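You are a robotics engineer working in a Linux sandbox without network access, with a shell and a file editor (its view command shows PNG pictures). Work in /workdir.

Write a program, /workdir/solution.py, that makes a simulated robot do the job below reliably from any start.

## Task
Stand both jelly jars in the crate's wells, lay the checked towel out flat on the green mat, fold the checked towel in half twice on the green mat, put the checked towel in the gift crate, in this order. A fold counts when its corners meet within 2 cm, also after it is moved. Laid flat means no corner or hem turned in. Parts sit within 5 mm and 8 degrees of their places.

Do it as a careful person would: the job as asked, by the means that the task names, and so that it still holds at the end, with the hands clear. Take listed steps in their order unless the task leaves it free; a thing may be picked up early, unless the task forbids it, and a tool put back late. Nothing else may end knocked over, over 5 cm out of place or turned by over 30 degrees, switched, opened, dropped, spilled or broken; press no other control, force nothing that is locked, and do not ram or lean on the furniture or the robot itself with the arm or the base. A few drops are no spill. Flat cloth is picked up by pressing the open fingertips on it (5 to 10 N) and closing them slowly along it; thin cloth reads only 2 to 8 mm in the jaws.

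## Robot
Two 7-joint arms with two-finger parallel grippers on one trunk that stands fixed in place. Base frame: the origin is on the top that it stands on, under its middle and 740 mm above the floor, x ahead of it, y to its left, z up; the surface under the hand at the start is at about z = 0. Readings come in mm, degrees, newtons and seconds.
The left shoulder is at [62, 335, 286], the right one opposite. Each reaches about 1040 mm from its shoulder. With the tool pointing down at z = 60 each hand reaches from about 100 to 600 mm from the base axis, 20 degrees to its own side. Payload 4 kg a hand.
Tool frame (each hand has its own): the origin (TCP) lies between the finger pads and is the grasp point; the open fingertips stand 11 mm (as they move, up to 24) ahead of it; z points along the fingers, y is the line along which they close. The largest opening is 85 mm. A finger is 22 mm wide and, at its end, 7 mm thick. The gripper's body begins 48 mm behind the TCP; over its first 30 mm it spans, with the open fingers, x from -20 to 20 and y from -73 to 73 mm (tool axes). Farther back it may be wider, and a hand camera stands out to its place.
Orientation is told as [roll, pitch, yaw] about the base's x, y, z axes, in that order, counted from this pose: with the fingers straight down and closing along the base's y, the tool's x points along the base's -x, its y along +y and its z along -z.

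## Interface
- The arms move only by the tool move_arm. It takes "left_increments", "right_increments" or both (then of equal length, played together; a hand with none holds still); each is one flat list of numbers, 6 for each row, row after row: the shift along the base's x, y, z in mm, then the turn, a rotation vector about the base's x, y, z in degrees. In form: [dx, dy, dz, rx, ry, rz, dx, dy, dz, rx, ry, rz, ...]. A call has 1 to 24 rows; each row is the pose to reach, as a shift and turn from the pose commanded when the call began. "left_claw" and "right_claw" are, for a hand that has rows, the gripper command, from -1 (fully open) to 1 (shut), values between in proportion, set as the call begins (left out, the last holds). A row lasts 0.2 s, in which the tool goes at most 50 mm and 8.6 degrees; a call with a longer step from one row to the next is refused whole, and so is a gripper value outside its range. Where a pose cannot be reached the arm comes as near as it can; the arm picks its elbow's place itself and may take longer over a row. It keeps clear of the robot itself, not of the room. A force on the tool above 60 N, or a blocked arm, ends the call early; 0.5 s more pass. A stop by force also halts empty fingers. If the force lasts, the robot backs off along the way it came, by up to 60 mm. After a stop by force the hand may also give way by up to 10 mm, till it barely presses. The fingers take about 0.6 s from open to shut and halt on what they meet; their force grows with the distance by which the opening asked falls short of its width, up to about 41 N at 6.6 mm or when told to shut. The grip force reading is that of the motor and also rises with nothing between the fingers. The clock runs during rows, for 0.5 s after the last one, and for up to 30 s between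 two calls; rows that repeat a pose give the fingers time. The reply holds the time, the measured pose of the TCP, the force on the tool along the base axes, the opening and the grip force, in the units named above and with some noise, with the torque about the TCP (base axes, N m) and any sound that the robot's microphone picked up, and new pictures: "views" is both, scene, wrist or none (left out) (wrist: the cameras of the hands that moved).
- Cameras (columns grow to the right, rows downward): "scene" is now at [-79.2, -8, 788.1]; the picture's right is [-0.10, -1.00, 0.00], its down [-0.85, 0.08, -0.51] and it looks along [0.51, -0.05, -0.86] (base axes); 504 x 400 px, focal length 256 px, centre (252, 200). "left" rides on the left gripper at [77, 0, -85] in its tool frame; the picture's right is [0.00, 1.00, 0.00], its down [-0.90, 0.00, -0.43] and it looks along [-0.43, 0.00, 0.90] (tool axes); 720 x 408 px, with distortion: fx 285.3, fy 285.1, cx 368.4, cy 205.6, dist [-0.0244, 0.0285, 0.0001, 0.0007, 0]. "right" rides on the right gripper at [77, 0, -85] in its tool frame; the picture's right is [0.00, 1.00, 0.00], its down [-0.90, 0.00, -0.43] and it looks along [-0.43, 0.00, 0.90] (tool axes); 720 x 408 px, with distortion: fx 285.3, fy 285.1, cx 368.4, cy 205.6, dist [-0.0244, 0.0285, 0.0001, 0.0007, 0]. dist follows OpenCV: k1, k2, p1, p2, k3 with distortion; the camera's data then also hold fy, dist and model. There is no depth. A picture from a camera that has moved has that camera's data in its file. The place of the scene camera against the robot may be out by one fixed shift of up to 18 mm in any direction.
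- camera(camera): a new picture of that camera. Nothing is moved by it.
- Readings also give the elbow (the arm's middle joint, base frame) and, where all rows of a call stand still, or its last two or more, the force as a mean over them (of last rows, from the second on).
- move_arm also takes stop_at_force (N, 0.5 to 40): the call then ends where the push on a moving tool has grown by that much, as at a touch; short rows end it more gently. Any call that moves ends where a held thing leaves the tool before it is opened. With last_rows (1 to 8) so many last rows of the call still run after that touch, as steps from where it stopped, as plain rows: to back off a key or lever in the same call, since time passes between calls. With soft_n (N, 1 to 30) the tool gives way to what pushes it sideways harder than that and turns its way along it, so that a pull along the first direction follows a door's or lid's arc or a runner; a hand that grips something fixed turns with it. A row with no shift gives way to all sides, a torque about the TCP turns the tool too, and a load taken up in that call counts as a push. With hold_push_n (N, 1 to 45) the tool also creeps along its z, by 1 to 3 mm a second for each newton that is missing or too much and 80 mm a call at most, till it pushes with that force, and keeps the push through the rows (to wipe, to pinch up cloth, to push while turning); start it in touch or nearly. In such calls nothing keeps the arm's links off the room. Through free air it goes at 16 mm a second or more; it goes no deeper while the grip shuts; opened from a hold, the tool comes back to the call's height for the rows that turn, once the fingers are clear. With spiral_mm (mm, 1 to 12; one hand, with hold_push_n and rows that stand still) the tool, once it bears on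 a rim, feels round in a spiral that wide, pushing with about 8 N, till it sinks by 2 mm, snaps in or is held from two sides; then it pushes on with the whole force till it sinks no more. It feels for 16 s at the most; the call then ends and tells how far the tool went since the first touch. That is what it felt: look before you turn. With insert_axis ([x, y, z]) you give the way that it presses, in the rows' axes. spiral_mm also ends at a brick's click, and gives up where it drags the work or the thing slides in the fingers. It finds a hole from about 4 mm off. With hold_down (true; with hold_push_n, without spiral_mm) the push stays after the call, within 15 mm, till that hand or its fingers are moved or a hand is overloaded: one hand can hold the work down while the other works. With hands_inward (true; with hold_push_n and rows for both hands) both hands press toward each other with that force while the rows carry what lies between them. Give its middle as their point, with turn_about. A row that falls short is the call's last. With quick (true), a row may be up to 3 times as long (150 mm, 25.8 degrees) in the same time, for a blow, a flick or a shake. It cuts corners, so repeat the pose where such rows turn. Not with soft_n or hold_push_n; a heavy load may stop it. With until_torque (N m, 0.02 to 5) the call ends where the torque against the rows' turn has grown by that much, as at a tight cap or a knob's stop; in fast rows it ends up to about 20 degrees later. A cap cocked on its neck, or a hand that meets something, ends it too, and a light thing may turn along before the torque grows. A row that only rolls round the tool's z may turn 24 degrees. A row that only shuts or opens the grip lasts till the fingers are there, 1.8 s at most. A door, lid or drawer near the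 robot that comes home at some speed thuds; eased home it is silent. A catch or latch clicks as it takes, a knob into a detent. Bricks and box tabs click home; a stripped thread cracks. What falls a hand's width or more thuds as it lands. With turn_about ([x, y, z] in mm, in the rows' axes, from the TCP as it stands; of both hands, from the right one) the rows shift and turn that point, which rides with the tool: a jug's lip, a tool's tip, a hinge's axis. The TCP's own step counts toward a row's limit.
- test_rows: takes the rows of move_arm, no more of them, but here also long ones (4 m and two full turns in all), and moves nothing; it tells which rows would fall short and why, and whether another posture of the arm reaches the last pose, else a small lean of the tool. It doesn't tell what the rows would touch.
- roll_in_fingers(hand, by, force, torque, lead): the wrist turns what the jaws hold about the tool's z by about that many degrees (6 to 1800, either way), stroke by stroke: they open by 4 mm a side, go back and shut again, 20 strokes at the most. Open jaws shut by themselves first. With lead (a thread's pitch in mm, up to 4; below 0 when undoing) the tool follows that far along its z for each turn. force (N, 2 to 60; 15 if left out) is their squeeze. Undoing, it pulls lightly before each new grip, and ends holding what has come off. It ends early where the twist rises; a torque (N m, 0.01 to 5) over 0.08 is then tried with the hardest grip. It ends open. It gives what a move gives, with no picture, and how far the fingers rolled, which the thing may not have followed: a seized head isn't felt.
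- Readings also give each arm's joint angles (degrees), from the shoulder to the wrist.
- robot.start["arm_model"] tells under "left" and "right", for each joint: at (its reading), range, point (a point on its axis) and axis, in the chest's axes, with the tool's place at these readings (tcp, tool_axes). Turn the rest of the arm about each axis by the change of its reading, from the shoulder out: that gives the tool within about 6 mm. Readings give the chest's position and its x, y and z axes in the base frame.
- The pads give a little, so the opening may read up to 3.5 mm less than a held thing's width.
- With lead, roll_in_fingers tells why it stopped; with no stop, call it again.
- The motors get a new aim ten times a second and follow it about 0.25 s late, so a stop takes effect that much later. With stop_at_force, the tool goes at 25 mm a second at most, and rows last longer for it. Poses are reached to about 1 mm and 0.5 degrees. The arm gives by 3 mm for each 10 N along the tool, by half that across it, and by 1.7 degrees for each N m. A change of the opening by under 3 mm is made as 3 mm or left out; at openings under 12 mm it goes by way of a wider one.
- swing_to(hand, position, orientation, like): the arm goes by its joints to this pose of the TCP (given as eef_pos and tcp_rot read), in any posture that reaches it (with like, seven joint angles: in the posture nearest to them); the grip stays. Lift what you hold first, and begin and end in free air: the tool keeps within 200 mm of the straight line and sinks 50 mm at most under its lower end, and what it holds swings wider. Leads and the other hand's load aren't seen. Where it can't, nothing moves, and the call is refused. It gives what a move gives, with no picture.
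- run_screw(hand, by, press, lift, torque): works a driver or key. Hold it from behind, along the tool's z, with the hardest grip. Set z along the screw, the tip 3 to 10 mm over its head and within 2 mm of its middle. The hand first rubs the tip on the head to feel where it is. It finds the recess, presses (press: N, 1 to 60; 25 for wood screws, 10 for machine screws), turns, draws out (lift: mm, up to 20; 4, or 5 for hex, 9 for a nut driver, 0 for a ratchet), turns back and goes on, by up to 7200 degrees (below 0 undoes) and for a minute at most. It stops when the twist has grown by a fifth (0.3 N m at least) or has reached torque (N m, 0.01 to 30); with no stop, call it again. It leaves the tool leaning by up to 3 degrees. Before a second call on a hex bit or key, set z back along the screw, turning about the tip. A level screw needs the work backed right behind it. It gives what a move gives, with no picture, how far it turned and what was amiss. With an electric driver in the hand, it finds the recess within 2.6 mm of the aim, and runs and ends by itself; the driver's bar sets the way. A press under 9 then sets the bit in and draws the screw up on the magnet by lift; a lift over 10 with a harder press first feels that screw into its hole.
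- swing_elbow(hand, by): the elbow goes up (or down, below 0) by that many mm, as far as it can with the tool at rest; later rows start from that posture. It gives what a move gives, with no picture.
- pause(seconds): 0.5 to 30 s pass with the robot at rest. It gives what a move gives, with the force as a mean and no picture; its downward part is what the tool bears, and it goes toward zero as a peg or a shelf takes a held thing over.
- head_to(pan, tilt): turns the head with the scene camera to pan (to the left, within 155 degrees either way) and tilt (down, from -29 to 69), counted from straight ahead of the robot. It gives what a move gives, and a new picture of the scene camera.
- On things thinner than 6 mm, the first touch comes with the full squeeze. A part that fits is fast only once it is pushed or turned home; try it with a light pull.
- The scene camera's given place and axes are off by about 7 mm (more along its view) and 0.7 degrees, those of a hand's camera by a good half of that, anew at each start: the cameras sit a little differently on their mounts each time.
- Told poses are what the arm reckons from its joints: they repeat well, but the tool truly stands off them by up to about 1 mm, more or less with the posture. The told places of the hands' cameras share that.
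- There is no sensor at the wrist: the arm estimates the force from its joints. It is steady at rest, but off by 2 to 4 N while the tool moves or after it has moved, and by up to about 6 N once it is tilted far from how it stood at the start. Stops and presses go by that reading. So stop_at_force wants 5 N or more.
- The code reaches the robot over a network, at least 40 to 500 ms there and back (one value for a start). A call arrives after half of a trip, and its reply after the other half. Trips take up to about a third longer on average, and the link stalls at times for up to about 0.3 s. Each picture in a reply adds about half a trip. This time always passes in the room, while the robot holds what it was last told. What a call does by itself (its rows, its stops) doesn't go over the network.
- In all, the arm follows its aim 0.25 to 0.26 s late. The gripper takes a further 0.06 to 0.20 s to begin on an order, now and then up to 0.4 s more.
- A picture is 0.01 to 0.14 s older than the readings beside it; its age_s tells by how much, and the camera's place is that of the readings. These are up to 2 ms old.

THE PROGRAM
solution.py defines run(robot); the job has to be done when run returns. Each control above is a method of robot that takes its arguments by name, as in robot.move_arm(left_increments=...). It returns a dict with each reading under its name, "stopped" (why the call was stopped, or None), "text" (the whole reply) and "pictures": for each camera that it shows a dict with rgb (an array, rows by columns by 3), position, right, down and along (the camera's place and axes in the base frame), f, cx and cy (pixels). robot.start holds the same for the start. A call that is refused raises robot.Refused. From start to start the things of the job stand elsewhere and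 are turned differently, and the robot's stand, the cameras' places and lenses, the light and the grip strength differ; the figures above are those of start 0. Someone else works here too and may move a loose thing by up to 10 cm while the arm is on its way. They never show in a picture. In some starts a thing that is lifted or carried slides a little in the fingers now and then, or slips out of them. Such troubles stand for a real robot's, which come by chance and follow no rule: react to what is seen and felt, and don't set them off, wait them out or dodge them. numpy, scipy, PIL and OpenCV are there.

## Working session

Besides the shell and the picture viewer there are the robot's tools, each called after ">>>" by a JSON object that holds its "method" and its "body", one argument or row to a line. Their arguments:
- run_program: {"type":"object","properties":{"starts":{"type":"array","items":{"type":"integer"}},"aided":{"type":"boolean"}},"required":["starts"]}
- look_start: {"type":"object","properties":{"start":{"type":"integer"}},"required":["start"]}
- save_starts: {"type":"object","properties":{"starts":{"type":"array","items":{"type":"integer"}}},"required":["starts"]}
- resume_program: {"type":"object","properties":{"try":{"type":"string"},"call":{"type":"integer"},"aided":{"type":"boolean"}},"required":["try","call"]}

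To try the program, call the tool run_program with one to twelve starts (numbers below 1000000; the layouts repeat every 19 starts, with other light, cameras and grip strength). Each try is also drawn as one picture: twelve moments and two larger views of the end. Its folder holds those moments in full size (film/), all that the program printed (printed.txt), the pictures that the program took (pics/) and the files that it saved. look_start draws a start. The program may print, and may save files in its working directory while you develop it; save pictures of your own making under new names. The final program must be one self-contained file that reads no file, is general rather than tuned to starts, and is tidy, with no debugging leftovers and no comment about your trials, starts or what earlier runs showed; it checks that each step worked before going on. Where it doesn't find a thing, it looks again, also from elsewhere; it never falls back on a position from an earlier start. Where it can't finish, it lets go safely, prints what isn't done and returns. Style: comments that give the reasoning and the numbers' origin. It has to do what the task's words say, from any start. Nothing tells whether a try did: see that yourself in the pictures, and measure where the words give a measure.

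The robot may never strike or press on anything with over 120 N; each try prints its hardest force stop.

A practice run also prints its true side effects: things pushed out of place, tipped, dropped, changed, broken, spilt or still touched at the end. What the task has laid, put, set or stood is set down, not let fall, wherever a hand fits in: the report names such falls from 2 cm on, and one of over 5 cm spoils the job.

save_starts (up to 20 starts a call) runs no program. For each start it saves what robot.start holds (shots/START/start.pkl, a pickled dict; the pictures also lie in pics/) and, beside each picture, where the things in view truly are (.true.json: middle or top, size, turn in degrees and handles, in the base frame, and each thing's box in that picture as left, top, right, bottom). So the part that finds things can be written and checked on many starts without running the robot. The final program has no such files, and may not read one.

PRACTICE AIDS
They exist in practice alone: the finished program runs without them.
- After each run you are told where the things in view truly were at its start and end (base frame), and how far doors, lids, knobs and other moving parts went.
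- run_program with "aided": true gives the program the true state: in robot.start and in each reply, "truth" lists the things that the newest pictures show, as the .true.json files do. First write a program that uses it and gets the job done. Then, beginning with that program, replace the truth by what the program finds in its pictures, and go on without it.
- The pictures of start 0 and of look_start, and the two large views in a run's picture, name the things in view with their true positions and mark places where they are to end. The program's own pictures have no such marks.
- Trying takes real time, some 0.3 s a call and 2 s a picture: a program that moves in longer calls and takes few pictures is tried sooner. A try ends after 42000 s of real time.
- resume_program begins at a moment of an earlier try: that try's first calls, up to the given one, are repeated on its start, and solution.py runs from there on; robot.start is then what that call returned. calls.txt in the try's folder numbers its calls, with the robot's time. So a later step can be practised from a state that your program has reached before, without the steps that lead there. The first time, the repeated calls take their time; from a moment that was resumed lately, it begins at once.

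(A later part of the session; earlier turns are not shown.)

```bash
cd /workdir && cat src/20_towel.py src/30_arms.py
```

```text
# ---------------------------------------------------------------- the towel

class Towel:
    """The towel's outline in one view, and which stretches of it are hems."""

    STEP = 2.0  # spacing of the outline's points

    def __init__(self, view, centre, z, keep_out=()):
        plan = self.plan = Plan(view, np.subtract(centre, (400, 420)), np.add(centre, (400, 420)),
                                z, 1.25)
        self.dye = blur(log_ratio(plan.rgb, 0, 2), 0.8)
        self.mask = self.segment(keep_out)
        self.area = self.mask.sum() * plan.step ** 2
        if self.area > 0:
            self.trace()

    def segment(self, keep_out):
        """The dark checks show as dots of dye that nothing else on the table has.
        All three shades are equally bright in the red channel, so the region is
        grown from the dots up to the strongest edge in that channel."""
        plan, px = self.plan, 1 / self.plan.step
        free = plan.seen.copy()
        for pose, size in keep_out:
            free &= ~plan.inside(pose, size)
        yellow = blur(log_ratio(plan.rgb, 1, 2), 2 * px)
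        dots = cv2.morphologyEx(yellow, cv2.MORPH_TOPHAT, disc(15 * px)) > 0.25
        dots &= free & (log_ratio(plan.rgb, 0, 1) > 0.2) & (plan.rgb[..., 0] > 60)
        dots = cv2.morphologyEx(dots.astype(np.uint8), cv2.MORPH_OPEN, disc(2 * px))
        groups, count = ndimage.label(ndimage.distance_transform_edt(1 - dots) < 24 * px)
        if dots.sum() < 600 * px * px:
            return np.zeros_like(free)
        sizes = [ndimage.label(dots * (groups == k + 1))[1] for k in range(count)]
        dots = dots * (groups == np.argmax(sizes) + 1)
        away = ndimage.distance_transform_edt(1 - dots) * plan.step
        red = blur(plan.rgb[..., 0], 1)
        bright = red / (blur(red * dots, 20 * px) / (blur(dots, 20 * px) + 1e-6) + 1)
        # Overexposed orange turns yellow-green, but the mat is far darker.
        green = (blur(share(plan.rgb, MAT.mix), 1) > MAT.contrast) & (bright < 0.75)
        grey = (away > 35) & (away < 80) & free & ~green
        cast = np.percentile(self.dye[grey], 30) if grey.sum() > 500 else 0.0
        warm = (self.dye > cast + 0.3) & (bright > 0.7) & (away < 28) & ~green & free
        cool = (self.dye < cast + 0.08) & (bright < 0.9)
        seeds = np.zeros(free.shape, np.int32)
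        seeds[cv2.erode((green | cool | (bright < 0.4)).astype(np.uint8), disc(1)) > 0] = 1
        seeds[away > 34] = 1
        seeds[cv2.erode(warm.astype(np.uint8), disc(2)) > 0] = 2
        # What is out of sight seeds neither side, and its black border lets nothing through.
        relief = np.repeat((red * free).astype(np.uint8)[..., None], 3, -1)
        grown = (cv2.watershed(relief, seeds * free) == 2) & free
        grown = cv2.morphologyEx(grown.astype(np.uint8), cv2.MORPH_CLOSE, disc(3))
        parts, count = ndimage.label(cv2.morphologyEx(grown, cv2.MORPH_OPEN, disc(2)))
        if count == 0:
            return np.zeros_like(free)
        return ndimage.binary_fill_holes(parts == np.bincount(parts.ravel())[1:].argmax() + 1)

    def trace(self):
        plan = self.plan
        contour = max(cv2.findContours(self.mask.astype(np.uint8), cv2.RETR_EXTERNAL,
                                       cv2.CHAIN_APPROX_NONE)[0], key=len)
        if cv2.contourArea(contour, True) < 0:
            contour = contour[::-1]
        line = ndimage.gaussian_filter1d(plan.low + contour[:, 0] * plan.step, 1.5, 0, mode="wrap")
        along = np.r_[0, np.cumsum(dist(line, np.roll(line, -1, 0)))]
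        even = np.arange(0, along[-1], self.STEP)
        line = np.stack([np.interp(even, along[:-1], c, period=along[-1]) for c in line.T], -1)
        self.tangent = unit(np.roll(line, -6, 0) - np.roll(line, 6, 0))
        inward = left_of(self.tangent)
        # The mask ends one pixel short of the edge.
        self.line = line - plan.step * inward
        self.cut = plan.read(plan.seen, self.line - 5 * inward) < 0.5

        # Beside a hem the stripes run parallel to the outline, and a dyed stripe
        # begins right at the hem or half a period in. Folds cut the checks anywhere.
        depth = np.arange(3, 3 + PERIOD, 1.5)
        strip = np.minimum(plan.read(self.dye, self.line[:, None] + depth[:, None] * inward[:, None]), 1.6)
        strip -= strip.mean(1, keepdims=True)
        span = int(PERIOD / self.STEP)
        wave = ndimage.uniform_filter1d(strip @ np.exp(-2j * np.pi * depth / PERIOD), span, mode="wrap")
        power = ndimage.uniform_filter1d((strip ** 2).sum(1), span, mode="wrap")
        wave *= np.exp(2j * np.pi * HEM_PHASE / PERIOD) / np.sqrt(power * len(depth) / 2 + 1e-6)
        self.wave = wave
        self.hem = np.where(self.cut, 0, wave.real - 0.5 * np.sign(wave.real) * np.minimum(
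            np.abs(wave.imag), 2 * np.abs(wave.real)))

    def stretch(self, index, start, end):
        """Indices of the outline from `start` to `end` mm past a point (before it if negative)."""
        steps = np.arange(abs(start), abs(end), self.STEP) / self.STEP
        return (index + np.sign(end) * steps).astype(int) % len(self.line)

    def tips(self):
        """The places where the outline turns outward sharply."""
        line = self.line
        back, on = unit(np.roll(line, 12, 0) - line), unit(np.roll(line, -12, 0) - line)
        turn = np.degrees(np.arctan2((left_of(-back) * on).sum(1), (-back * on).sum(1)))
        peaks = (turn > 35) & (turn == ndimage.maximum_filter1d(turn, 35, mode="wrap"))
        found = [self.tip_at(i) for i in np.flatnonzero(peaks) if not self.cut[i]]
        found.sort(key=lambda tip: -tip.quality)
        return [tip for i, tip in enumerate(found)
                if all(dist(tip.point, better.point) > 30 for better in found[:i])]

    def tip_at(self, index):
        """A tip is a corner of the towel where two hems meet at a right angle. The
        hems are also tried further out, past a curled or turned-in end."""
        point = self.line[index]
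        near = self.plan.xy[self.mask]
        tip = Tip(point, unit(near[dist(near, point) < 55].mean(0) - point))
        for start, end, worth in ((10, 64, 1.0), (35, 95, 0.8), (60, 120, 0.6)):
            sides = [self.stretch(index, sign * start, sign * end) for sign in (1, -1)]
            lines = [fit_line(self.line[side]) for side in sides]
            hems = np.array([direction for _, direction in lines])
            hemlike = min(abs(self.hem[side[7:]].mean()) for side in sides)
            if hemlike < 0.55 or left_of(hems[0]) @ hems[1] < np.cos(np.radians(20)):
                continue
            corner = crossing(*lines)
            gap = dist(self.line, corner).min()
            quality = worth * np.clip((40 - gap) / 34, 0, 1)
            if quality > tip.quality:
                tip = Tip(corner, unit(hems.sum(0)), hems, quality, gap)
        return tip

    def hem_between(self, a, b):
        """How much of the straight way from a to b has a hem beside it."""
        along = unit(b - a)
        local = (self.line - a) @ np.array([along, left_of(along)]).T
        beside = (local[:, 0] > 0) & (local[:, 0] < dist(a, b)) & (np.abs(local[:, 1]) < 35)
        beside &= np.abs(self.tangent @ along) > 0.9
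        return abs(self.hem[beside & (np.abs(self.hem) > 0.55)].sum()) * self.STEP

    def quad(self):
        """The corners of the four straight sides that fit the outline best, in the
        order near right, far right, far left, near left."""
        corners = cv2.boxPoints(cv2.minAreaRect(self.line.astype(np.float32))).astype(float)
        middle = corners.mean(0)
        corners = np.array(sorted(corners, key=lambda c: bearing(c - middle)))
        for band in (25, 8):
            lines = []
            for a, b in zip(corners, np.roll(corners, -1, 0)):
                along = unit(b - a)
                local = (self.line - a) @ np.array([along, left_of(along)]).T
                side = (np.abs(local[:, 1]) < band) & (self.tangent @ along > 0.8)
                lines.append(fit_line(self.line[side]) if side.sum() > 10 else (a, along))
            corners = np.array([crossing(lines[i - 1], lines[i]) for i in range(4)])
        return corners

    def halfway(self, a, b, inset):
        """The point `inset` inside the side from corner a to corner b that halves the cloth.
        The checks are centred on the towel, so it is on the nearest edge of a stripe,
        even where a ruffled end makes the outline's middle a few mm out."""
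        along = unit(b - a)
        point = (a + b) / 2 + 25 * left_of(along)
        run, band = np.arange(-PERIOD, PERIOD, 1.0), np.arange(-9, 9, 2.0)
        strip = self.plan.read(self.dye, point + run[:, None, None] * along + band[:, None] * left_of(along))
        strip = np.minimum(strip, 1.6).mean(1)
        dyed = np.angle((strip - strip.mean()) @ np.exp(2j * np.pi * run / PERIOD)) * PERIOD / (2 * np.pi)
        return self.inside_edge(point + (dyed % (PERIOD / 2) - PERIOD / 4) * along, left_of(along), inset)

    def inside_edge(self, point, inward, inset):
        """The point, moved along `inward` to lie `inset` inside the outline a finger's width around."""
        local = local_to(np.r_[point, bearing(inward)], self.line)
        edge = (np.abs(local[:, 1]) < 14) & (np.abs(local[:, 0]) < 60)
        if not edge.any():
            raise Setback("the towel's edge is not straight")
        return point + (np.percentile(local[edge, 0], 25) + inset) * inward

    def depth(self, xy):
        """How far inside the outline a point lies."""
        return cv2.pointPolygonTest(self.line.astype(np.float32), tuple(map(float, xy)), True)


class Tip:
    """A point of the outline; `quality` runs from 0 for a mere fold to 1 for a
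    corner of the towel that lies flat, and `gap` is how much of a corner is missing."""

    def __init__(self, point, inward, hems=(), quality=0.0, gap=0.0):
        self.point, self.inward, self.hems, self.quality, self.gap = point, inward, hems, quality, gap

    def hem_towards(self, other):
        """The hem that runs from this corner to another point, if one does."""
        along = unit(other.point - self.point)
        return next((hem for hem in self.hems if hem @ along > np.cos(np.radians(20))), None)


def fit_line(points):
    """A point on the line through the points and its direction, from first to last."""
    fit = cv2.fitLine(points.astype(np.float32), cv2.DIST_L1, 0, 0.01, 0.01).ravel().astype(float)
    return fit[2:], fit[:2] * (1 if fit[:2] @ (points[-1] - points[0]) >= 0 else -1)


def crossing(first, second):
    (a, u), (b, v) = first, second
    return a + u * ((b - a) @ left_of(v)) / (u @ left_of(v) + 1e-9)


def ranked_pairs(towel):
    """Pairs of tips to hold the towel up by, the most promising first.

    Held by two corners of a hem it hangs flat. Held by one corner and a point
    on one of its hems, that corner's other hem hangs straight and offers two
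    corners next time. Held by any two far points, it trails a corner."""
    pairs = []
    for a, b in itertools.combinations(towel.tips(), 2):
        span = dist(a.point, b.point)
        ends = [p.quality * (p.hem_towards(q) is not None) for p, q in ((a, b), (b, a))]
        if span > TOWEL_LONG + 25:
            ends = [0, 0]
        whole = [abs(span - side) < 35 for side in (TOWEL_LONG, TOWEL_SHORT)]
        score = 0.5 * span + 0.3 * towel.hem_between(a.point, b.point) + 400 * max(ends)
        score += min(ends) * (600 if whole[0] else 500 if whole[1] else 100)
        if span > 170:
            pairs.append((score, a, b))
    return sorted(pairs, key=lambda pair: -pair[0])


# ---------------------------------------------------------------- moving the arms

def hand_pose(xy, z, yaw, lean=(0, 0)):
    """A pose is the place of the shut fingertips, the hand's yaw, and how far the
    wrist leans from upright towards x and y. The fingers close across the yaw's heading."""
    return np.array([xy[0], xy[1], z, yaw, lean[0], lean[1]], float)


def shifted(pose, by=(0, 0), z=None):
    return hand_pose(pose[:2] + by, pose[2] if z is None else z, pose[3], pose[4:])


def tool_frame(pose):
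    lean = Rotation.from_rotvec([-pose[5], pose[4], 0], degrees=True)
    axes = (lean * Rotation.from_euler("z", pose[3], degrees=True)).as_matrix() @ FINGERS_DOWN
    return pose[:3] - FINGER * axes[:, 2], axes


def camera_pose(xy, z, yaw, pitch):
    """The pose that puts a hand's camera at a place; at CAMERA_TILT it looks straight down."""
    pose = hand_pose((0, 0), 0, yaw, pitch * heading(yaw))
    tcp, axes = tool_frame(pose)
    pose[:3] = np.r_[xy, z] - tcp - axes @ CAMERA
    return pose


def wrist_offset(hand, pose):
    """The way from the shoulder to the wrist, whose length the elbow limits."""
    lean = np.radians(np.hypot(*pose[4:]))
    up = np.r_[np.sin(lean) * unit(pose[4:]), np.cos(lean)]
    return pose[:3] + (FINGER + WRIST) * up - (62, 335 * SIDE[hand], 286)


def in_reach(hand, pose, margin=6):
    span = np.linalg.norm(wrist_offset(hand, pose))
    return NEAREST + margin < span < FARTHEST - margin


def leaned_into_reach(hand, pose):
    pose = pose.copy()
    while not in_reach(hand, pose, 0) and np.hypot(*pose[4:]) < 55:
        offset = wrist_offset(hand, pose)
        step = unit(offset[:2]) * (0.5 if np.linalg.norm(offset) < 2 * NEAREST else -0.5)
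        pose[4:] += step
        if step @ offset[:2] < 0 and np.linalg.norm(offset[:2]) < 50:
            break
    return pose


def level_pose(hand, xy, z, yaw):
    """The most upright pose in reach that keeps both fingertips level, or None.
    Leaning far towards the camera's side would lower the camera onto the table."""
    for lean in sorted(range(-24, 46), key=abs):
        pose = hand_pose(xy, z, yaw, lean * heading(yaw))
        if in_reach(hand, pose):
            return pose
    return None


def subdivided(ways, step, turn):
    """Waypoints (hands by points by 6) with points put in between, in step for all hands."""
    points = [ways[:, 0]]
    for a, b in zip(np.moveaxis(ways[:, :-1], 1, 0), np.moveaxis(ways[:, 1:], 1, 0)):
        angle = np.abs(b[:, 3] - a[:, 3]) + dist(a[:, 4:], b[:, 4:])
        count = int(max(dist(a[:, :3], b[:, :3]).max() / step, angle.max() / turn)) + 1
        points += list(np.linspace(a, b, count + 1)[1:])
    return np.stack(points, 1)


def increments(frames, origin):
    """Rows for the robot. Turns are counted on past half a circle, so that the
    way from row to row is the short one."""
    rows, last = [], np.zeros(3)
    for tcp, axes in frames:
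        turn = Rotation.from_matrix(axes @ origin[1].T).as_rotvec(degrees=True)
        last = min(turn, turn - 360 * unit(turn), key=lambda option: dist(option, last))
        rows += [*(tcp - origin[0]), *last]
    return [float(value) for value in rows]


NOMINAL = {"left": [45, 40, 60, 95, -35, 80, 100], "right": [-45, 40, -70, 95, 35, 80, 100]}


class Arms:
    """Moves the hands along paths: a dict that gives a list of poses for each hand."""

    def __init__(self, robot):
        self.robot, self.reading = robot, robot.start

    def frame(self, hand):
        turn = Rotation.from_euler("xyz", self.reading[hand + "_tcp_rot"], degrees=True)
        return np.array(self.reading[hand + "_eef_pos"], float), turn.as_matrix() @ FINGERS_DOWN

    def pose(self, hand):
        tcp, axes = self.frame(hand)
        tip, up = tcp + FINGER * axes[:, 2], -axes[:, 2]
        lean = unit(up[:2]) * np.degrees(np.arccos(min(up[2], 1)))
        upright = Rotation.from_rotvec([lean[1], -lean[0], 0], degrees=True).apply(-axes[:, 0])
        return hand_pose(tip, tip[2], wrapped(bearing(upright), 130 * SIDE[hand]), lean)

    def width(self, hand):
        return self.reading[hand + "_grip_width"]

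    def rows(self, paths, step, turn):
        """The poses of each hand row by row, leaned where the arm needs it."""
        count = max(map(len, paths.values())) + 1
        ways = [[self.pose(hand), *path] for hand, path in paths.items()]
        ways = subdivided(np.array([way + way[-1:] * (count - len(way)) for way in ways]), step, turn)
        for hand, way in zip(paths, ways):
            way[1:] = np.reshape([leaned_into_reach(hand, pose) for pose in way[1:]], (-1, 6))
        return dict(zip(paths, subdivided(ways, step, turn)[:, 1:]))

    def can_follow(self, paths):
        step = 120
        while max(map(len, (rows := self.rows(paths, step, step / 2)).values())) > 24:
            step *= 1.3
        try:
            reply = self.robot.test_rows(**{
                hand + "_increments": increments(map(tool_frame, way), self.frame(hand))
                for hand, way in rows.items()})
        except self.robot.Refused:
            return False
        return "fall short" not in reply["text"]

    def move(self, paths, openings=None, step=45, rest=0, views=None, **options):
        """Follow the paths, at most `step` mm a row, then stand for `rest` rows. The
        openings are set at the outset. Returns False where a guarded move is stopped."""
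        rows = self.rows({hand: path or [self.pose(hand)] for hand, path in paths.items()}, step, 8.2)
        frames = {hand: [tool_frame(pose) for pose in [*way, *way[-1:].repeat(rest, 0)]]
                  for hand, way in rows.items()}
        origins = {hand: self.frame(hand) for hand in paths}
        for hand, opening in (openings or {}).items():
            options[hand + "_claw"] = 1 - 2 * opening / OPEN
        count = max(map(len, frames.values()))
        for first in range(0, count, 24):
            for hand, way in frames.items():
                options[hand + "_increments"] = increments(way[first:first + 24], origins[hand])
                origins[hand] = way[first:first + 24][-1]
            if views and first + 24 >= count:
                options["views"] = views
            self.reading = self.robot.move_arm(**options)
            if self.reading["stopped"] and not ("hold_push_n" in options and "left the tool" in self.reading["stopped"]):
                if "stop_at_force" in options:
                    return False
                raise Setback(self.reading["stopped"])
        if "hold_push_n" not in options:
            for hand, way in rows.items():
                # The first move after a press ends a few mm off in height.
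                if (np.abs(self.pose(hand) - way[-1]) > (8, 8, 15, 6, 6, 6)).any():
                    raise Setback(f"the {hand} hand fell short")
        return True

    def tidy(self, hand):
        self.reading = self.robot.swing_to(hand=hand, position=list(self.reading[hand + "_eef_pos"]),
                                           orientation=list(self.reading[hand + "_tcp_rot"]), like=NOMINAL[hand])

    def over(self, poses):
        """Paths that rise clear of jars and cloth, cross over and come down to the poses."""
        paths = {}
        for hand, pose in poses.items():
            here = self.pose(hand)
            paths[hand] = [shifted(p, z=max(p[2], TRAVEL)) for p in (here, pose)] + [pose]
        return paths
```

```bash
cd /workdir && cat src/40_bench.py src/50_jars.py
```

```text
# ---------------------------------------------------------------- looking around

class Bench:
    """What is known of the table: the poses of mat and crate and the cameras' errors."""

    def __init__(self, arms):
        self.arms = arms
        self.mounts = {hand: np.zeros(6) for hand in HANDS}
        self.boxes = {}

    @property
    def mat(self):
        return self.boxes[MAT]

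    @property
    def crate(self):
        return self.boxes[CRATE]

    def view(self, camera):
        return View(self.arms.reading["pictures"][camera], camera, self.mounts.get(camera, np.zeros(6)))

    def look(self, poses):
        self.arms.move(self.arms.over(poses), dict.fromkeys(poses, OPEN), rest=1, views="wrist")
        return {hand: self.view(hand) for hand in poses}

    def parked(self, hand):
        """A pose high over the hand's own side, out of the other one's way and sight."""
        y = self.mat[1] + 130 if MAT in self.boxes else 0
        return hand_pose((420, y + 290 * SIDE[hand]), 260, 90 * SIDE[hand])

    def search(self, hand):
        """Views of a hand's half of the table from ever new places."""
        other, = set(HANDS) - {hand}
        for x, y in ((330, 280), (540, 280), (540, 40), (330, 40), (330, 480), (520, 480)):
            eye = camera_pose((x, y * SIDE[hand]), 430, 90 * SIDE[hand], 10)
            yield self.look({hand: eye, other: self.parked(other)})[hand]

    def find(self, kind, views, hand):
        """Take a box's pose from the first view in which its outline fits, looking on if need be."""
        for view in itertools.chain(views, self.search(hand)):
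            if kind in self.boxes and self.refit(kind, self.boxes[kind], view):
                return
            if self.refit(kind, find_box(view, kind), view):
                return
        raise Setback("the mat or the crate is nowhere to be seen")

    def refit(self, kind, guess, view):
        # Outline points are 8 mm apart, so this asks for 10 cm of edge in each direction.
        fresh = {kind: guess}
        if guess is None or fit_boxes([view], fresh)[kind] < 12:
            return False
        self.boxes.update(fresh)
        return True

    def survey(self):
        """Find mat and crate, then see each from the opposite side to correct the cameras."""
        views = self.look({hand: camera_pose((390, 270 * SIDE[hand]), 470, 0, 22) for hand in HANDS})
        self.find(MAT, [views["right"], views["left"]], "right")
        self.find(CRATE, [views["left"], views["right"]], "left")
        again = self.look({"left": camera_pose(self.crate[:2] + (150, 10), 380, 180, 8),
                           "right": camera_pose(self.mat[:2] + (170, -60), 380, -180, 8)})
        fitting = fit_boxes([*views.values(), *again.values()], self.boxes, self.mounts)
        note("survey", list(fitting.values()), self.mat, self.crate, self.mounts)

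    def clear_of_crate(self, pose):
        """Whether fingertips, gripper body and camera stay off the crate and its jars."""
        tcp, axes = tool_frame(pose)
        hull = [(0, y, FINGER) for y in (-30, 30)] + [(0, y, -48) for y in (-73, 73)]
        hull += [(CAMERA[0] + 15, y, CAMERA[2] + 15) for y in (-45, 0, 45)]
        points = tcp + np.array(hull) @ axes.T
        local = local_to(self.crate, points[:, :2])
        on_crate = (np.abs(local) < CRATE.size / 2 + 18).all(1) & (points[:, 2] < CRATE.height + 12)
        on_jar = (dist(local[:, None], WELLS).min(1) < JAR_RADIUS + 25) & (points[:, 2] < JAR_HEIGHT + 20)
        return not (on_crate | on_jar).any()

    def framing(self, hand, points):
        """The lowest camera pose that shows the points between the picture's top and the fingers."""
        options = []
        for turn, pitch in itertools.product((0, 90, 180), (26, 20, 12, 4, -4)):
            yaw = turn * SIDE[hand]
            local = local_to(np.array([0, 0, yaw]), points)
            low, high = local.min(0), local.max(0)
            top, bottom = np.tan(np.radians(np.array([-34, 6.5]) + CAMERA_TILT - pitch))
            height = max((high - low)[0] / (bottom - top), (high - low)[1] / 2.1, 340)
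            place = placed(np.array([0, 0, yaw]), (low[0] - top * height, (low + high)[1] / 2))
            pose = camera_pose(place, height, yaw, pitch)
            cost = height + 0.4 * abs(yaw - self.arms.pose(hand)[3]) + 1.5 * (26 - pitch)
            cramped = wrist_offset(hand, pose)[0] < 80 or not in_reach(hand, pose)
            options.append((cost + 1000 * cramped, len(options), pose))
        for _, _, pose in sorted(options):
            if self.arms.can_follow(self.arms.over({hand: pose, "left": self.parked("left")})):
                return pose
        raise Setback("no camera can be brought over the towel")

    def towel_in(self, view, centre, z):
        return Towel(view, centre, z, [(self.crate, CRATE.size + 24)])

    def look_at_towel(self, expected, z=3.0):
        """The towel, whole, where the points `expected` say or wherever else it lies."""
        elsewhere = self.search("right")
        for _ in range(8):
            if expected is None:
                view, centre = next(elsewhere, None), self.mat[:2] + (150, 0)
                if view is None:
                    break
            else:
                view = self.look({"right": self.framing("right", expected),
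                                  "left": self.parked("left")})["right"]
                centre = np.mean(expected, 0)
            towel = self.towel_in(view, centre, z)
            if towel.area < 0.05 * TOWEL_LONG * TOWEL_SHORT:
                expected = None
            elif towel.cut.any() or expected is None:
                beyond = towel.line - left_of(towel.tangent) * np.where(towel.cut, 70, 25)[:, None]
                expected = beyond
            else:
                return towel
        raise Setback("the towel is nowhere to be seen whole")


# ---------------------------------------------------------------- the jars

class Jars:
    """Stands the jars in the wells with the left hand."""

    def __init__(self, bench):
        self.bench, self.arms = bench, bench.arms

    def lids_in(self, view, z=JAR_HEIGHT):
        return find_lids(view, *WORK_AREA, z)

    def take_stock(self):
        """The numbers of the wells that have no jar in them, and the loose jars' places."""
        bench = self.bench
        eye = camera_pose(placed(bench.crate, (150, 60)), 420, 180, 12)
        views = bench.look({"left": eye, "right": bench.parked("right")})
        bench.find(CRATE, [views["left"]], "left")
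        wells = placed(bench.crate, WELLS)
        seated = self.lids_in(views["left"], JAR_HEIGHT + CRATE_FLOOR)
        # A jar has 3 mm of play in its well; one that stands on the rim seems far further off.
        empty = [i for i, well in enumerate(wells) if all(dist(well, lid) > 7 for lid in seated)]
        filled = np.delete(wells, empty, 0)
        loose = []
        for view in itertools.chain([views["left"]], bench.search("left") if empty else []):
            loose += [lid for lid in self.lids_in(view)
                      if all(dist(lid, known) > 30 for known in [*filled, *loose])]
            if len(loose) >= len(empty):
                break
        return empty, loose

    def stand_both(self):
        for _ in range(7):
            empty, loose = self.take_stock()
            if not empty:
                return
            if not loose:
                break
            wells = placed(self.bench.crate, WELLS)
            jar = min(loose, key=lambda place: dist(place, wells[empty[0]]))
            others = [p for p in loose if p is not jar] + list(np.delete(wells, empty, 0))
            try:
                self.pick(jar, others)
                self.seat(empty[0], others)
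            except Setback as setback:
                print("Trying a jar again:", setback)
                self.arms.move({"left": []}, {"left": OPEN}, rest=3)
        raise Setback("a jar is not in its well")

    def grasp_pose(self, jar, others):
        """The hand faces the shoulder unless that brings a finger close to another jar."""
        facing = 180 + bearing(jar - (62, 335))
        options = []
        for yaw in (facing + np.array([0, -30, 30, -60, 60, -90, 90])).clip(40, 250):
            pose = level_pose("left", jar, JAR_GRASP, yaw)
            fingers = jar + np.outer([-55, 55], left_of(heading(yaw)))
            room = min([dist(fingers, other).min() for other in others] + [JAR_RADIUS + 35])
            if pose is not None:
                # It is the pads, not the leaning fingers' tips, that go round the jar's axis.
                pose[:2] += jar - tool_frame(pose)[0][:2]
                options.append((np.hypot(*pose[4:]) / 4 - room, len(options), pose))
        if not options:
            raise Setback("a jar is out of reach")
        return min(options)[2]

    def pick(self, jar, others):
        arms = self.arms
        height = 160
        for _ in range(8):
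            pose = self.grasp_pose(jar, others)
            way = [shifted(pose, z=height)]
            arms.move(arms.over({"left": way[0]}) if height > 100 else {"left": way},
                      {"left": OPEN}, rest=1, views="wrist")
            lids = [lid for lid in self.lids_in(self.bench.view("left")) if dist(lid, jar) < 125
                    and all(dist(lid, other) > 25 for other in others)]
            if not lids:
                if height > 160:
                    break
                height = 260
                continue
            lid = min(lids, key=lambda place: dist(place, jar))
            moved, jar = dist(lid, jar), lid
            if height < 100 and moved < 8:
                pose = self.grasp_pose(jar, others)
                if not arms.move({"left": [shifted(pose, z=height - 4), pose]}, stop_at_force=12):
                    raise Setback("the fingers met something on the way down")
                arms.move({"left": []}, {"left": 0}, rest=3)
                return self.check_grip()
            # The open tips stand 12 mm short of the shut ones, so 16 mm over the lid.
            height = JAR_HEIGHT + 4 if moved < 25 else 160
        raise Setback("the jar is not where it was seen")

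    def check_grip(self):
        if abs(self.arms.width("left") - 2 * JAR_RADIUS) > 6:
            raise Setback("the jar is not between the fingers")

    def seat(self, number, others):
        arms, bench = self.arms, self.bench
        start = arms.pose("left")
        well = placed(bench.crate, WELLS[number])
        way = np.linspace(start[:2], well, 40)
        crowded = any(dist(way, other).min() < 100 for other in others)
        clearance = (JAR_HEIGHT + CRATE_FLOOR if crowded else CRATE.height) + 14

        def above(well, z):
            # The lean is kept, in the hand's own frame, so that the jar stays upright.
            turn = 180 + bench.crate[2] - start[3]
            pivot = np.array([0, 0, turn])
            grip = placed(pivot, start[:2] - tool_frame(start)[0][:2])
            return hand_pose(well + grip, start[2] + z, start[3] + turn, placed(pivot, start[4:]))

        arms.move({"left": [shifted(start, z=start[2] + clearance)]}, step=30)
        self.check_grip()
        arms.move({"left": [above(well, clearance)]})
        for attempt in range(3):
            arms.move({"left": [above(well, CRATE.height + 12)]}, rest=1, views="wrist")
            self.check_grip()
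            view, tcp = bench.view("left"), arms.frame("left")[0]
            fresh = {CRATE: bench.crate.copy()}
            if fit_boxes([view], fresh)[CRATE] < 7:
                fresh[CRATE] = find_box(self.head_view(), CRATE)
                if fresh[CRATE] is not None and dist(fresh[CRATE][:2], bench.crate[:2]) > 20:
                    bench.boxes.update(fresh)
                    well = placed(bench.crate, WELLS[number])
                    arms.move({"left": [above(well, clearance)]})
                    continue
            else:
                bench.boxes.update(fresh)
            held = find_lids(view, tcp[:2] - 60, tcp[:2] + 60, JAR_HEIGHT + CRATE.height + 12)
            slip = held[0] - tcp[:2] if held else np.zeros(2)
            slip = heading(180 + bench.crate[2]) * (slip @ heading(180 + bench.crate[2]))
            note("seat", number, "crate", bench.crate, "held", held and held[0] - tcp[:2])
            well = placed(bench.crate, WELLS[number])
            aim = well - (slip if np.linalg.norm(slip) > 1.5 else 0)
            arms.move({"left": [above(aim, CRATE.height + 9), above(aim, CRATE_FLOOR - 8)]},
                      step=8, stop_at_force=8)
            if arms.pose("left")[2] - start[2] > CRATE.height - 8:
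                arms.move({"left": []}, hold_push_n=8, spiral_mm=8, rest=3, insert_axis=[0, 0, -1])
            if arms.pose("left")[2] - start[2] < CRATE.height - 10:
                arms.move({"left": []}, {"left": 76}, rest=2)
                arms.move({"left": [shifted(arms.pose("left"), z=TRAVEL)]})
                return
        # Rather than drop the jar, stand it back where it came from.
        arms.move({"left": [above(well, clearance), shifted(start, z=start[2] + clearance)]})
        arms.move({"left": [shifted(start, z=start[2] - 4)]}, step=8, stop_at_force=8)
        raise Setback("the jar does not go into its well")

    def head_view(self):
        self.arms.reading = self.arms.robot.camera(camera="scene")
        return self.bench.view("scene")
```

```bash
cd /workdir && cat src/60_cloth.py; cat dev/hook.py dev/cl.py dev/mont.py; ls dev
```

```text
# ---------------------------------------------------------------- handling the towel

class Grip:
    """A pinch: the fingers come down `opening` apart round `centre`, in line with
    `inward`. The outer finger does the travelling, so that the rest of the towel
    stays as it lies, and the pinch ends where the inner finger came down."""

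    def __init__(self, centre, inward, opening, slide=None):
        self.centre, self.inward, self.opening = centre, unit(inward), opening
        self.slide = opening / 2 if slide is None else slide
        self.point = centre + self.inward * self.slide

    def yaws(self, hand, turn=0):
        """The yaws that close along this grip and leave the wrist room to turn."""
        yaws = wrapped(bearing(self.inward) + np.array([-90, 90]), 130 * SIDE[hand])
        return [yaw for yaw in yaws
                if all(-12 <= angle * SIDE[hand] <= 260 for angle in (yaw, yaw + turn))]


def corner_grip(corner, along, across, kind):
    a, c, angle, opening, slide = kind
    along, across = unit(along), unit(across)
    x, y = heading(angle)
    return Grip(corner + a * along + c * across, x * along + y * across, opening, slide)


def tip_grip(tip, other):
    if tip.quality < 0.3:
        return Grip(tip.point + 30 * tip.inward, tip.inward, 40)
    along, across = sorted(tip.hems, key=lambda hem: -hem @ (other.point - tip.point))
    return corner_grip(tip.point + max(tip.gap - 5, 0) * tip.inward, along, across, V["grip"])


def touching(pose, by=0.0):
    """The pose with the fingers' lower edge `by` mm over the mat."""
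    return shifted(pose, z=MAT.height + by + 11 * np.sin(np.radians(np.hypot(*pose[4:]))))


def near_hem(mat):
    """Where the near hem is to lie along the mat: far enough out for the right hand
    to work beside its own arm's foot, near enough for the far hem to be on the mat."""
    return max(-125.0, 122 - mat[0])


class Lay:
    """The plan for lifting the towel by two tips and laying it out on the mat."""

    def __init__(self, bench, towel, tips):
        self.mat = bench.mat
        left, right = tips["left"], tips["right"]
        self.grips = {"left": tip_grip(left, right), "right": tip_grip(right, left)}
        chord = self.grips["right"].point - self.grips["left"].point
        self.span = np.linalg.norm(chord)
        self.turn = wrapped(self.mat[2] - 90 - bearing(chord))
        length = dist(left.point, right.point)
        corners = min(p.quality * (p.hem_towards(q) is not None) for p, q in ((left, right), (right, left)))
        self.widest = TOWEL_LONG + 40
        self.drop = 400.0
        for side, drop in ((TOWEL_LONG, TOWEL_SHORT), (TOWEL_SHORT, TOWEL_LONG)):
            if corners > 0.3 and abs(length - side) < 35:
                self.widest, self.drop = self.span + side - length + 20, drop
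        if length > TOWEL_SHORT + 35:
            self.drop = TOWEL_SHORT
        # Laid with the body trailing on the side where it lay, the held corners end
        # the same way up as they were pinched, and unfold when the fingers open.
        middle = (left.point + right.point) / 2
        behind = (towel.plan.xy[towel.mask].mean(0) - middle) @ left_of(chord) < 0
        self.way = 1 if behind and max(left.quality, right.quality) > 0.3 else -1
        self.inset = np.mean([abs((self.grips[h].point - tips[h].point) @ left_of(unit(chord)))
                              for h in HANDS])

    def options(self):
        """Pairs of pinch poses, the least awkward first."""
        options = []
        for yaws in itertools.product(*(self.grips[hand].yaws(hand, self.turn) for hand in HANDS)):
            poses = {hand: level_pose(hand, self.grips[hand].centre, 0, yaw)
                     for hand, yaw in zip(HANDS, yaws)}
            self.yaws = {hand: yaw + self.turn for hand, yaw in zip(HANDS, yaws)}
            ends = self.ends(max(self.span, self.widest - 80))
            every = [*poses.values(), *ends.values()]
            if all(pose is not None for pose in every):
                cost = sum(np.hypot(*pose[4:]) + 0.1 * abs(abs(pose[3]) - 120) for pose in every)
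                options.append((cost + 0.5 * abs(self.turn), self, poses))
        return options

    def held(self, x, z, span):
        """The hands' poses with the towel held across the mat, x from its middle."""
        middle = min(FOLD_MIDDLE + 30 * (span < 300), 215 - span / 2)
        return {hand: hand_pose(placed(self.mat, (x, middle + SIDE[hand] * span / 2)), z, self.yaws[hand])
                for hand in HANDS}

    def stations(self):
        """Where along the mat the hands set out and where they end."""
        if self.way < 0:
            return 260.0, near_hem(self.mat) + self.inset
        return max(-150.0, 135 - self.mat[0]), near_hem(self.mat) + self.drop - self.inset

    def lifting(self, poses):
        """Up, then over to the start, turning as one rigid pair."""
        goal = self.held(self.stations()[0], self.drop + 15, self.span)
        start, end = (np.mean([pair[hand][:2] for hand in HANDS], 0) for pair in (poses, goal))
        paths = {}
        for hand, pose in poses.items():
            paths[hand] = [shifted(pose, z=60)]
            for part in (0.25, 0.5, 0.75, 1):
                pivot = np.r_[start + part * (end - start), part * self.turn]
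                paths[hand].append(hand_pose(
                    placed(pivot, pose[:2] - start), 60 + np.sin(part * np.pi / 2) * (goal[hand][2] - 60),
                    pose[3] + part * self.turn, pose[4:] * (1 - part)))
        return paths

    def ends(self, span):
        return {hand: level_pose(hand, pose[:2], 0, pose[3])
                for hand, pose in self.held(self.stations()[1], 0, span).items()}

    def laying(self, span):
        """A shallow first leg sweeps the bottom hem back as it lands, then 45 degrees
        down lay the cloth without slack."""
        start, end = self.stations()
        paths = {}
        for hand, last in self.ends(span).items():
            if last is None:
                raise Setback("the end of the lay is out of reach")
            legs = ((start, self.drop + 15), (start + 0.28 * (end - start), self.drop - 65),
                    (end - self.way * 25, 32))
            paths[hand] = [self.held(x, z, span)[hand] for x, z in legs]
            paths[hand][-1][4:] = last[4:]
            paths[hand] += [shifted(touching(last, 20), self.way * 6 * heading(self.mat[2])),
                            touching(last, 5)]
        return paths


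class Cloth:
    """Spreads, folds and stows the towel."""

    def __init__(self, bench):
        self.bench, self.arms = bench, bench.arms

    def holds(self, hands):
        return all(self.arms.width(hand) > 0.6 for hand in hands)

    def pinch(self, grips, poses):
        """Press the open fingertips on the cloth, close them, and lift a little."""
        arms = self.arms
        arms.move(arms.over({hand: shifted(pose, z=70) for hand, pose in poses.items()}),
                  {hand: grip.opening for hand, grip in grips.items()}, views=DEV_VIEWS)
        missing = list(grips)
        for deeper in (0, 10):
            arms.move({hand: [shifted(touching(poses[hand], 5), deeper * grips[hand].inward)]
                       for hand in missing}, {hand: grips[hand].opening for hand in missing}, step=35)
            arms.move({hand: [arms.pose(hand)] * 4 + [shifted(arms.pose(hand), grips[hand].slide * grips[hand].inward)]
                       for hand in missing}, step=10, hold_push_n=PRESS, views=DEV_VIEWS)
            arms.move(dict.fromkeys(missing, []), dict.fromkeys(missing, 0), rest=3, hold_push_n=PRESS, views=DEV_VIEWS)
            arms.move({hand: [shifted(arms.pose(hand), z=28)] for hand in missing}, step=15)
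            missing = [hand for hand in grips if not self.holds([hand])]
            if not missing:
                return
        raise Setback("the fingers shut on nothing")

    def smooth_out(self, grips, turn):
        """Undo a pinch the way it was made: press down and open along the cloth."""
        arms = self.arms
        arms.move(dict.fromkeys(grips, []), rest=3, hold_push_n=PRESS - 2, views=DEV_VIEWS)
        arms.move({hand: [shifted(arms.pose(hand), placed(np.array([0, 0, turn]), -grip.slide * grip.inward))]
                   for hand, grip in grips.items()},
                  {hand: grip.opening + 6 for hand, grip in grips.items()}, step=10, rest=2,
                  hold_push_n=PRESS - 2, views=DEV_VIEWS)
        arms.move({hand: [shifted(arms.pose(hand), z=60)] for hand in grips}, step=30, views=DEV_VIEWS)

    def choose_lay(self, towel):
        for score, a, b in ranked_pairs(towel)[:10]:
            options = [option for pair in ((a, b), (b, a))
                       for option in Lay(self.bench, towel, dict(zip(HANDS, pair))).options()]
            for cost, lay, poses in sorted(options, key=lambda option: option[0])[:3]:
                if not all(map(self.bench.clear_of_crate, poses.values())):
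                    continue
                lay.yaws = {hand: pose[3] + lay.turn for hand, pose in poses.items()}
                pinched = {hand: shifted(pose, lay.grips[hand].point - pose[:2]) for hand, pose in poses.items()}
                legs = (self.arms.over(poses), lay.lifting(pinched), lay.laying(max(lay.span, lay.widest - 80)))
                ok = self.arms.can_follow({hand: sum((leg[hand] for leg in legs), []) for hand in HANDS})
                note("option", round(score), a.point, a.quality, b.point, b.quality, "turn", round(lay.turn), "way", lay.way,
                     "drop", lay.drop, poses, ok)
                if ok:
                    return lay, poses
        return None, None

    def lay_out(self, towel):
        """Lift the towel by the best two tips, pull it taut and lay it out. Returns
        points round the place where it should now lie."""
        arms = self.arms
        lay, poses = self.choose_lay(towel)
        if lay is None:
            return self.drag_to_mat(towel)
        self.pinch(lay.grips, poses)
        now = {hand: arms.pose(hand) for hand in HANDS}
        lay.span = dist(now["left"][:2], now["right"][:2])
        arms.move(lay.lifting(now))
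        span = lay.span
        if self.holds(HANDS):
            apart = unit(arms.pose("left")[:2] - arms.pose("right")[:2]) * max(lay.widest - span, 4) / 2
            arms.move({hand: [shifted(arms.pose(hand), SIDE[hand] * apart)] for hand in HANDS},
                      step=5, stop_at_force=TAUT, views=DEV_SCENE)
            span = dist(arms.pose("left")[:2], arms.pose("right")[:2]) - 5
        note("span", lay.span, span, lay.widest)
        if span > TOWEL_SHORT + 20:
            lay.drop = min(lay.drop, TOWEL_SHORT)
        arms.move(lay.laying(span), step=35)
        self.smooth_out(lay.grips, lay.turn)
        near = near_hem(lay.mat)
        return placed(lay.mat, [(x, y) for x in (near - 35, near + lay.drop + 20) for y in (-250, 260)])

    def drag_to_mat(self, towel):
        """Where two hands cannot get at the towel, one draws it over the mat."""
        arms, bench = self.arms, self.bench
        goal = placed(bench.mat, (-60, 0))
        for tip in sorted(towel.tips(), key=lambda tip: dist(tip.point, goal) - 300 * tip.quality):
            grip = Grip(tip.point + 30 * tip.inward, tip.inward, 40)
            for hand in HANDS[::-1]:
                for yaw in grip.yaws(hand):
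                    pose = level_pose(hand, grip.centre, 0, yaw)
                    if pose is None or not bench.clear_of_crate(pose):
                        continue
                    way = [shifted(pose, z=200), hand_pose(placed(bench.mat, (220, 0)), 380, yaw),
                           hand_pose(goal, 25, yaw)]
                    other, = set(HANDS) - {hand}
                    arms.move(arms.over({other: bench.parked(other)}))
                    if arms.can_follow({hand: arms.over({hand: pose})[hand] + way}):
                        self.pinch({hand: grip}, {hand: pose})
                        arms.move({hand: way})
                        arms.move({hand: []}, {hand: 50}, rest=2)
                        return placed(bench.mat, [(x, y) for x in (-110, 340) for y in (-150, 150)])
        raise Setback("no part of the towel is in reach")

    def misfit(self, towel, size):
        """How far the outline is from a rectangle of this size that lies along the
        mat's sides: the worst error of a side, and the most that a corner lacks."""
        corners = towel.quad()
        sides = dist(corners, np.roll(corners, -1, 0))
        lacking = [dist(towel.line, corner).min() for corner in corners]
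        note("quad", corners.round().tolist(), "sides", sides, "lacking", np.array(lacking),
             "area", round(towel.area / size[0] / size[1], 3))
        return np.abs(sides - np.tile(size, 2)).max(), max(lacking)

    def lies_flat(self, towel):
        sides, corner = self.misfit(towel, (TOWEL_SHORT, TOWEL_LONG))
        on_mat = (np.abs(local_to(self.bench.mat, towel.quad())) < MAT.size / 2 - 3).all()
        return sides < 12 and corner < 10 and on_mat and towel.area > 0.955 * TOWEL_LONG * TOWEL_SHORT

    def spread(self, expected):
        for _ in range(V["lays"]):
            towel = self.bench.look_at_towel(expected)
            note("towel", towel)
            if self.lies_flat(towel):
                return towel
            try:
                expected = self.lay_out(towel)
            except Setback as setback:
                print("Trying the towel again:", setback)
                self.let_go()
                expected = towel.line
        raise Setback("the towel does not lie flat")

    def let_go(self):
        """Lower whatever cloth is held, open, and rise."""
        arms = self.arms
        holding = [hand for hand in HANDS if 0.6 < arms.width(hand) < 30]
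        if holding:
            arms.move({hand: [shifted(arms.pose(hand), z=min(arms.pose(hand)[2], 55))] for hand in holding})
            arms.move(dict.fromkeys(holding, []), dict.fromkeys(holding, 45), rest=2)
        arms.move({hand: [shifted(arms.pose(hand), z=max(arms.pose(hand)[2], TRAVEL))] for hand in HANDS})




# ================================================================ development only
import builtins, json, time, traceback
np.set_printoptions(precision=1, suppress=True, linewidth=250)
_LOG = open("log.txt", "w")
_S = {"n": 0, "truth": {}, "sum": [], "t": 0, "k": 0}
def _log(*a): builtins.print(*a, file=_LOG, flush=True)
def print(*a):
    _log("PRINT", *a); _S["sum"].append(" ".join(map(str, a))[:110])
def _truth_line():
    t = _S["truth"].get("checked towel")
    if not t: return ""
    c = np.array(t["own_corners"], float); d = dist(c[:, None], c)
    return f"open {t['lies_open']} top {t['top_z']} own {c.astype(int).tolist()} d03 {d[0,3]:.0f} d12 {d[1,2]:.0f} d01 {d[0,1]:.0f} d23 {d[2,3]:.0f} dmax {d.max():.0f}"
def note(*a):
    if a[0] == "towel":
        t = a[1]; tr = _S["truth"].get("checked towel", {}); _S["k"] += 1
        im = draw(t, tr.get("own_corners", []))
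        cv2.putText(im, f"{_S['n']} a{t.area/436/297:.2f} {tr.get('lies_open','')}", (100, 130), 0, .6, (0, 255, 255), 2)
        cv2.imwrite(f"t{_S['k']:02d}_{_S['n']:03d}.png", im)
        _log("TOWEL", _S["n"], f"area {t.area/436/297:.2f}", _truth_line())
        c = np.array(tr.get("own_corners", np.zeros((4, 3))), float); d = dist(c[:, None], c)
        _S["sum"].append(f"{t.area/436/297:.2f}" + (f"[{d[0,3]:.0f},{d[1,2]:.0f},{d[0,1]:.0f},{d[2,3]:.0f}]" if d[0, 3] + d[1, 2] < 150 and tr and _S["k"] > 1 else ""))
    else: _log("NOTE", *a)
class _Proxy:
    def __init__(s, robot):
        s.r, s.start, s.Refused = robot, robot.start, robot.Refused; s.arms = Arms(s); s.keep(robot.start)
    def keep(s, st):
        for t in st.get("truth") or []: _S["truth"][t["name"]] = t
    def __getattr__(s, name):
        def call(**k):
            import sys
            f = sys._getframe(1); names = []
            while f and len(names) < 4:
                names.append(f.f_code.co_name); f = f.f_back
            tag = ".".join([n for n in names if n not in ("move", "can_follow", "call", "run", "_run", "follow")][:2][::-1])
            st = getattr(s.r, name)(**k); _S["n"] += 1
            if name == "test_rows":
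                _log(_S["n"], "test", st["text"][:260]); return st
            s.keep(st)
            if "time" in st: s.arms.reading = st; _S["t"] = st["time"]
            opts = {a: (round(float(b), 2) if isinstance(b, float) else b) for a, b in k.items() if "increments" not in a and a != "views"}
            _log(_S["n"], tag, "t", _S["t"], opts or "", "STOP " + st["stopped"][:60] if st.get("stopped") else "",
                 *[f"{h[0]}:{s.arms.pose(h)} F{st[h+'_contact_force']} w{st[h+'_grip_width']} q{np.array(st[h+'_joint angles'])[[0,1,2,4,6]].astype(int)}" for h in HANDS if h + "_increments" in k])
            for c, p in (st.get("pictures") or {}).items():
                cv2.imwrite(f"p{_S['n']:03d}_{tag.split('.')[-1]}_{c}.png", np.asarray(p["rgb"])[..., ::-1])
                json.dump({"cam": {a: np.array(b).tolist() for a, b in p.items() if a != "rgb"}, "truth": st.get("truth")},
                          open(f"p{_S['n']:03d}_{tag.split('.')[-1]}_{c}.json", "w"))
            if st.get("pictures") and st.get("truth") and any(w in tag for w in ("turn_over", "smooth_out", "stow", "fold", "carry", "probe", "hang", "shake", "straddle", "release")): _log("      ", _truth_line())
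            return st
        return call
STARTS={(569,264):0,(537,324):1,(558,366):2,(414,348):3,(558,291):4,(276,435):5,(602,305):6,(473,343):7,(602,107):8,(477,364):9,(503,331):10,(503,233):11,(502,411):12,(398,402):13,(352,363):14,(379,381):15,(236,285):16,(469,362):16,(262,369):17,(502,362):18}
def which(robot):
    for t in robot.start.get('truth') or []:
        if 'jar' in t['name'] and tuple(int(v) for v in t['centre'][:2]) in STARTS: return STARTS[tuple(int(v) for v in t['centre'][:2])]
_run = run
def run(robot):
    t0 = time.time()
    try:
        setup(which(robot))
        _run(_Proxy(robot))
    except Exception:
        _log(traceback.format_exc()); _S["sum"].append(traceback.format_exc()[-400:])
    builtins.print(" | ".join(_S["sum"]), f"| sim {_S['t']:.0f}s wall {time.time()-t0:.0f}s")
def resumed(mat, crate, left, right):
    def survey(self):
        self.boxes.update({MAT: np.array(mat), CRATE: np.array(crate)})
        self.mounts.update(left=np.array(left), right=np.array(right))
    Bench.survey = survey
    Jars.stand_both = lambda self: None
import sys,re
# compact log: cl.py run [from]
L=open(f'/workdir/runs/{sys.argv[1]}/log.txt').read().split('\n'); out=[]
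for l in L:
    m=re.match(r'(\d+) (\S+) t ',l)
    if m:
        hs=re.findall(r'([lr]):\[([^\]]*)\] F\[([^\]]*)\] w(\S+)',l)
        st=re.search(r'STOP.{40}',l)
        out.append(f"{m[1]} {m[2].split('.')[-1]} "+' '.join(h+str([round(float(v)) for v in p.split()[:3]]).replace(' ','')+'w'+w for h,p,f,w in hs)+(st[0] if st else ''))
    elif l.startswith('   ') and 'own' in l: out[-1]+=' '+re.search(r'own (.*?\]\])',l)[1].replace(' ','')+' d'+re.search(r'd03 (\d+)',l)[1]+','+re.search(r'd12 (\d+)',l)[1]+','+re.search(r'dmax (\d+)',l)[1]
    elif 'every row is' not in l: out.append(re.sub(' +',' ',l)[:200])
print('\n'.join(out[int(sys.argv[2]) if len(sys.argv)>2 else 0:]))
import sys, cv2, numpy as np
# usage: mont.py out cols scale files...
out,cols,sc=sys.argv[1],int(sys.argv[2]),float(sys.argv[3])
ims=[]
for f in sys.argv[4:]:
    im=cv2.imread(f); im=cv2.resize(im,None,fx=sc,fy=sc,interpolation=cv2.INTER_AREA if sc<1 else cv2.INTER_CUBIC)
    cv2.putText(im,f.split('/')[-1][:-4],(4,14),0,0.5,(0,255,255),1); ims.append(im)
H=max(i.shape[0] for i in ims); W=max(i.shape[1] for i in ims)
ims=[cv2.copyMakeBorder(i,0,H-i.shape[0],0,W-i.shape[1],0) for i in ims]
while len(ims)%cols: ims.append(np.zeros_like(ims[0]))
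cv2.imwrite(out,np.vstack([np.hstack(ims[j:j+cols]) for j in range(0,len(ims),cols)]))
build.sh
cl.py
draw.py
e1.py
e2.py
e3.py
e4.py
hook.py
kin.py
lg.py
m4.py
mock.py
mock2.py
mont.py
old_towel.py
ov.py
ov2.py
s5.py
s6.py
s7.py
s8.py
s9.py
s_tmp.py
src_old
tcal.py
tcal2.py
tedge.py
tlid.py
tm.py
tseg.py
tstripe.py
ttow.py
vl.py
x10.py
x11.py
x12.py
x13.py
x8.py
x9.py
xlib.py
ylib.py
```

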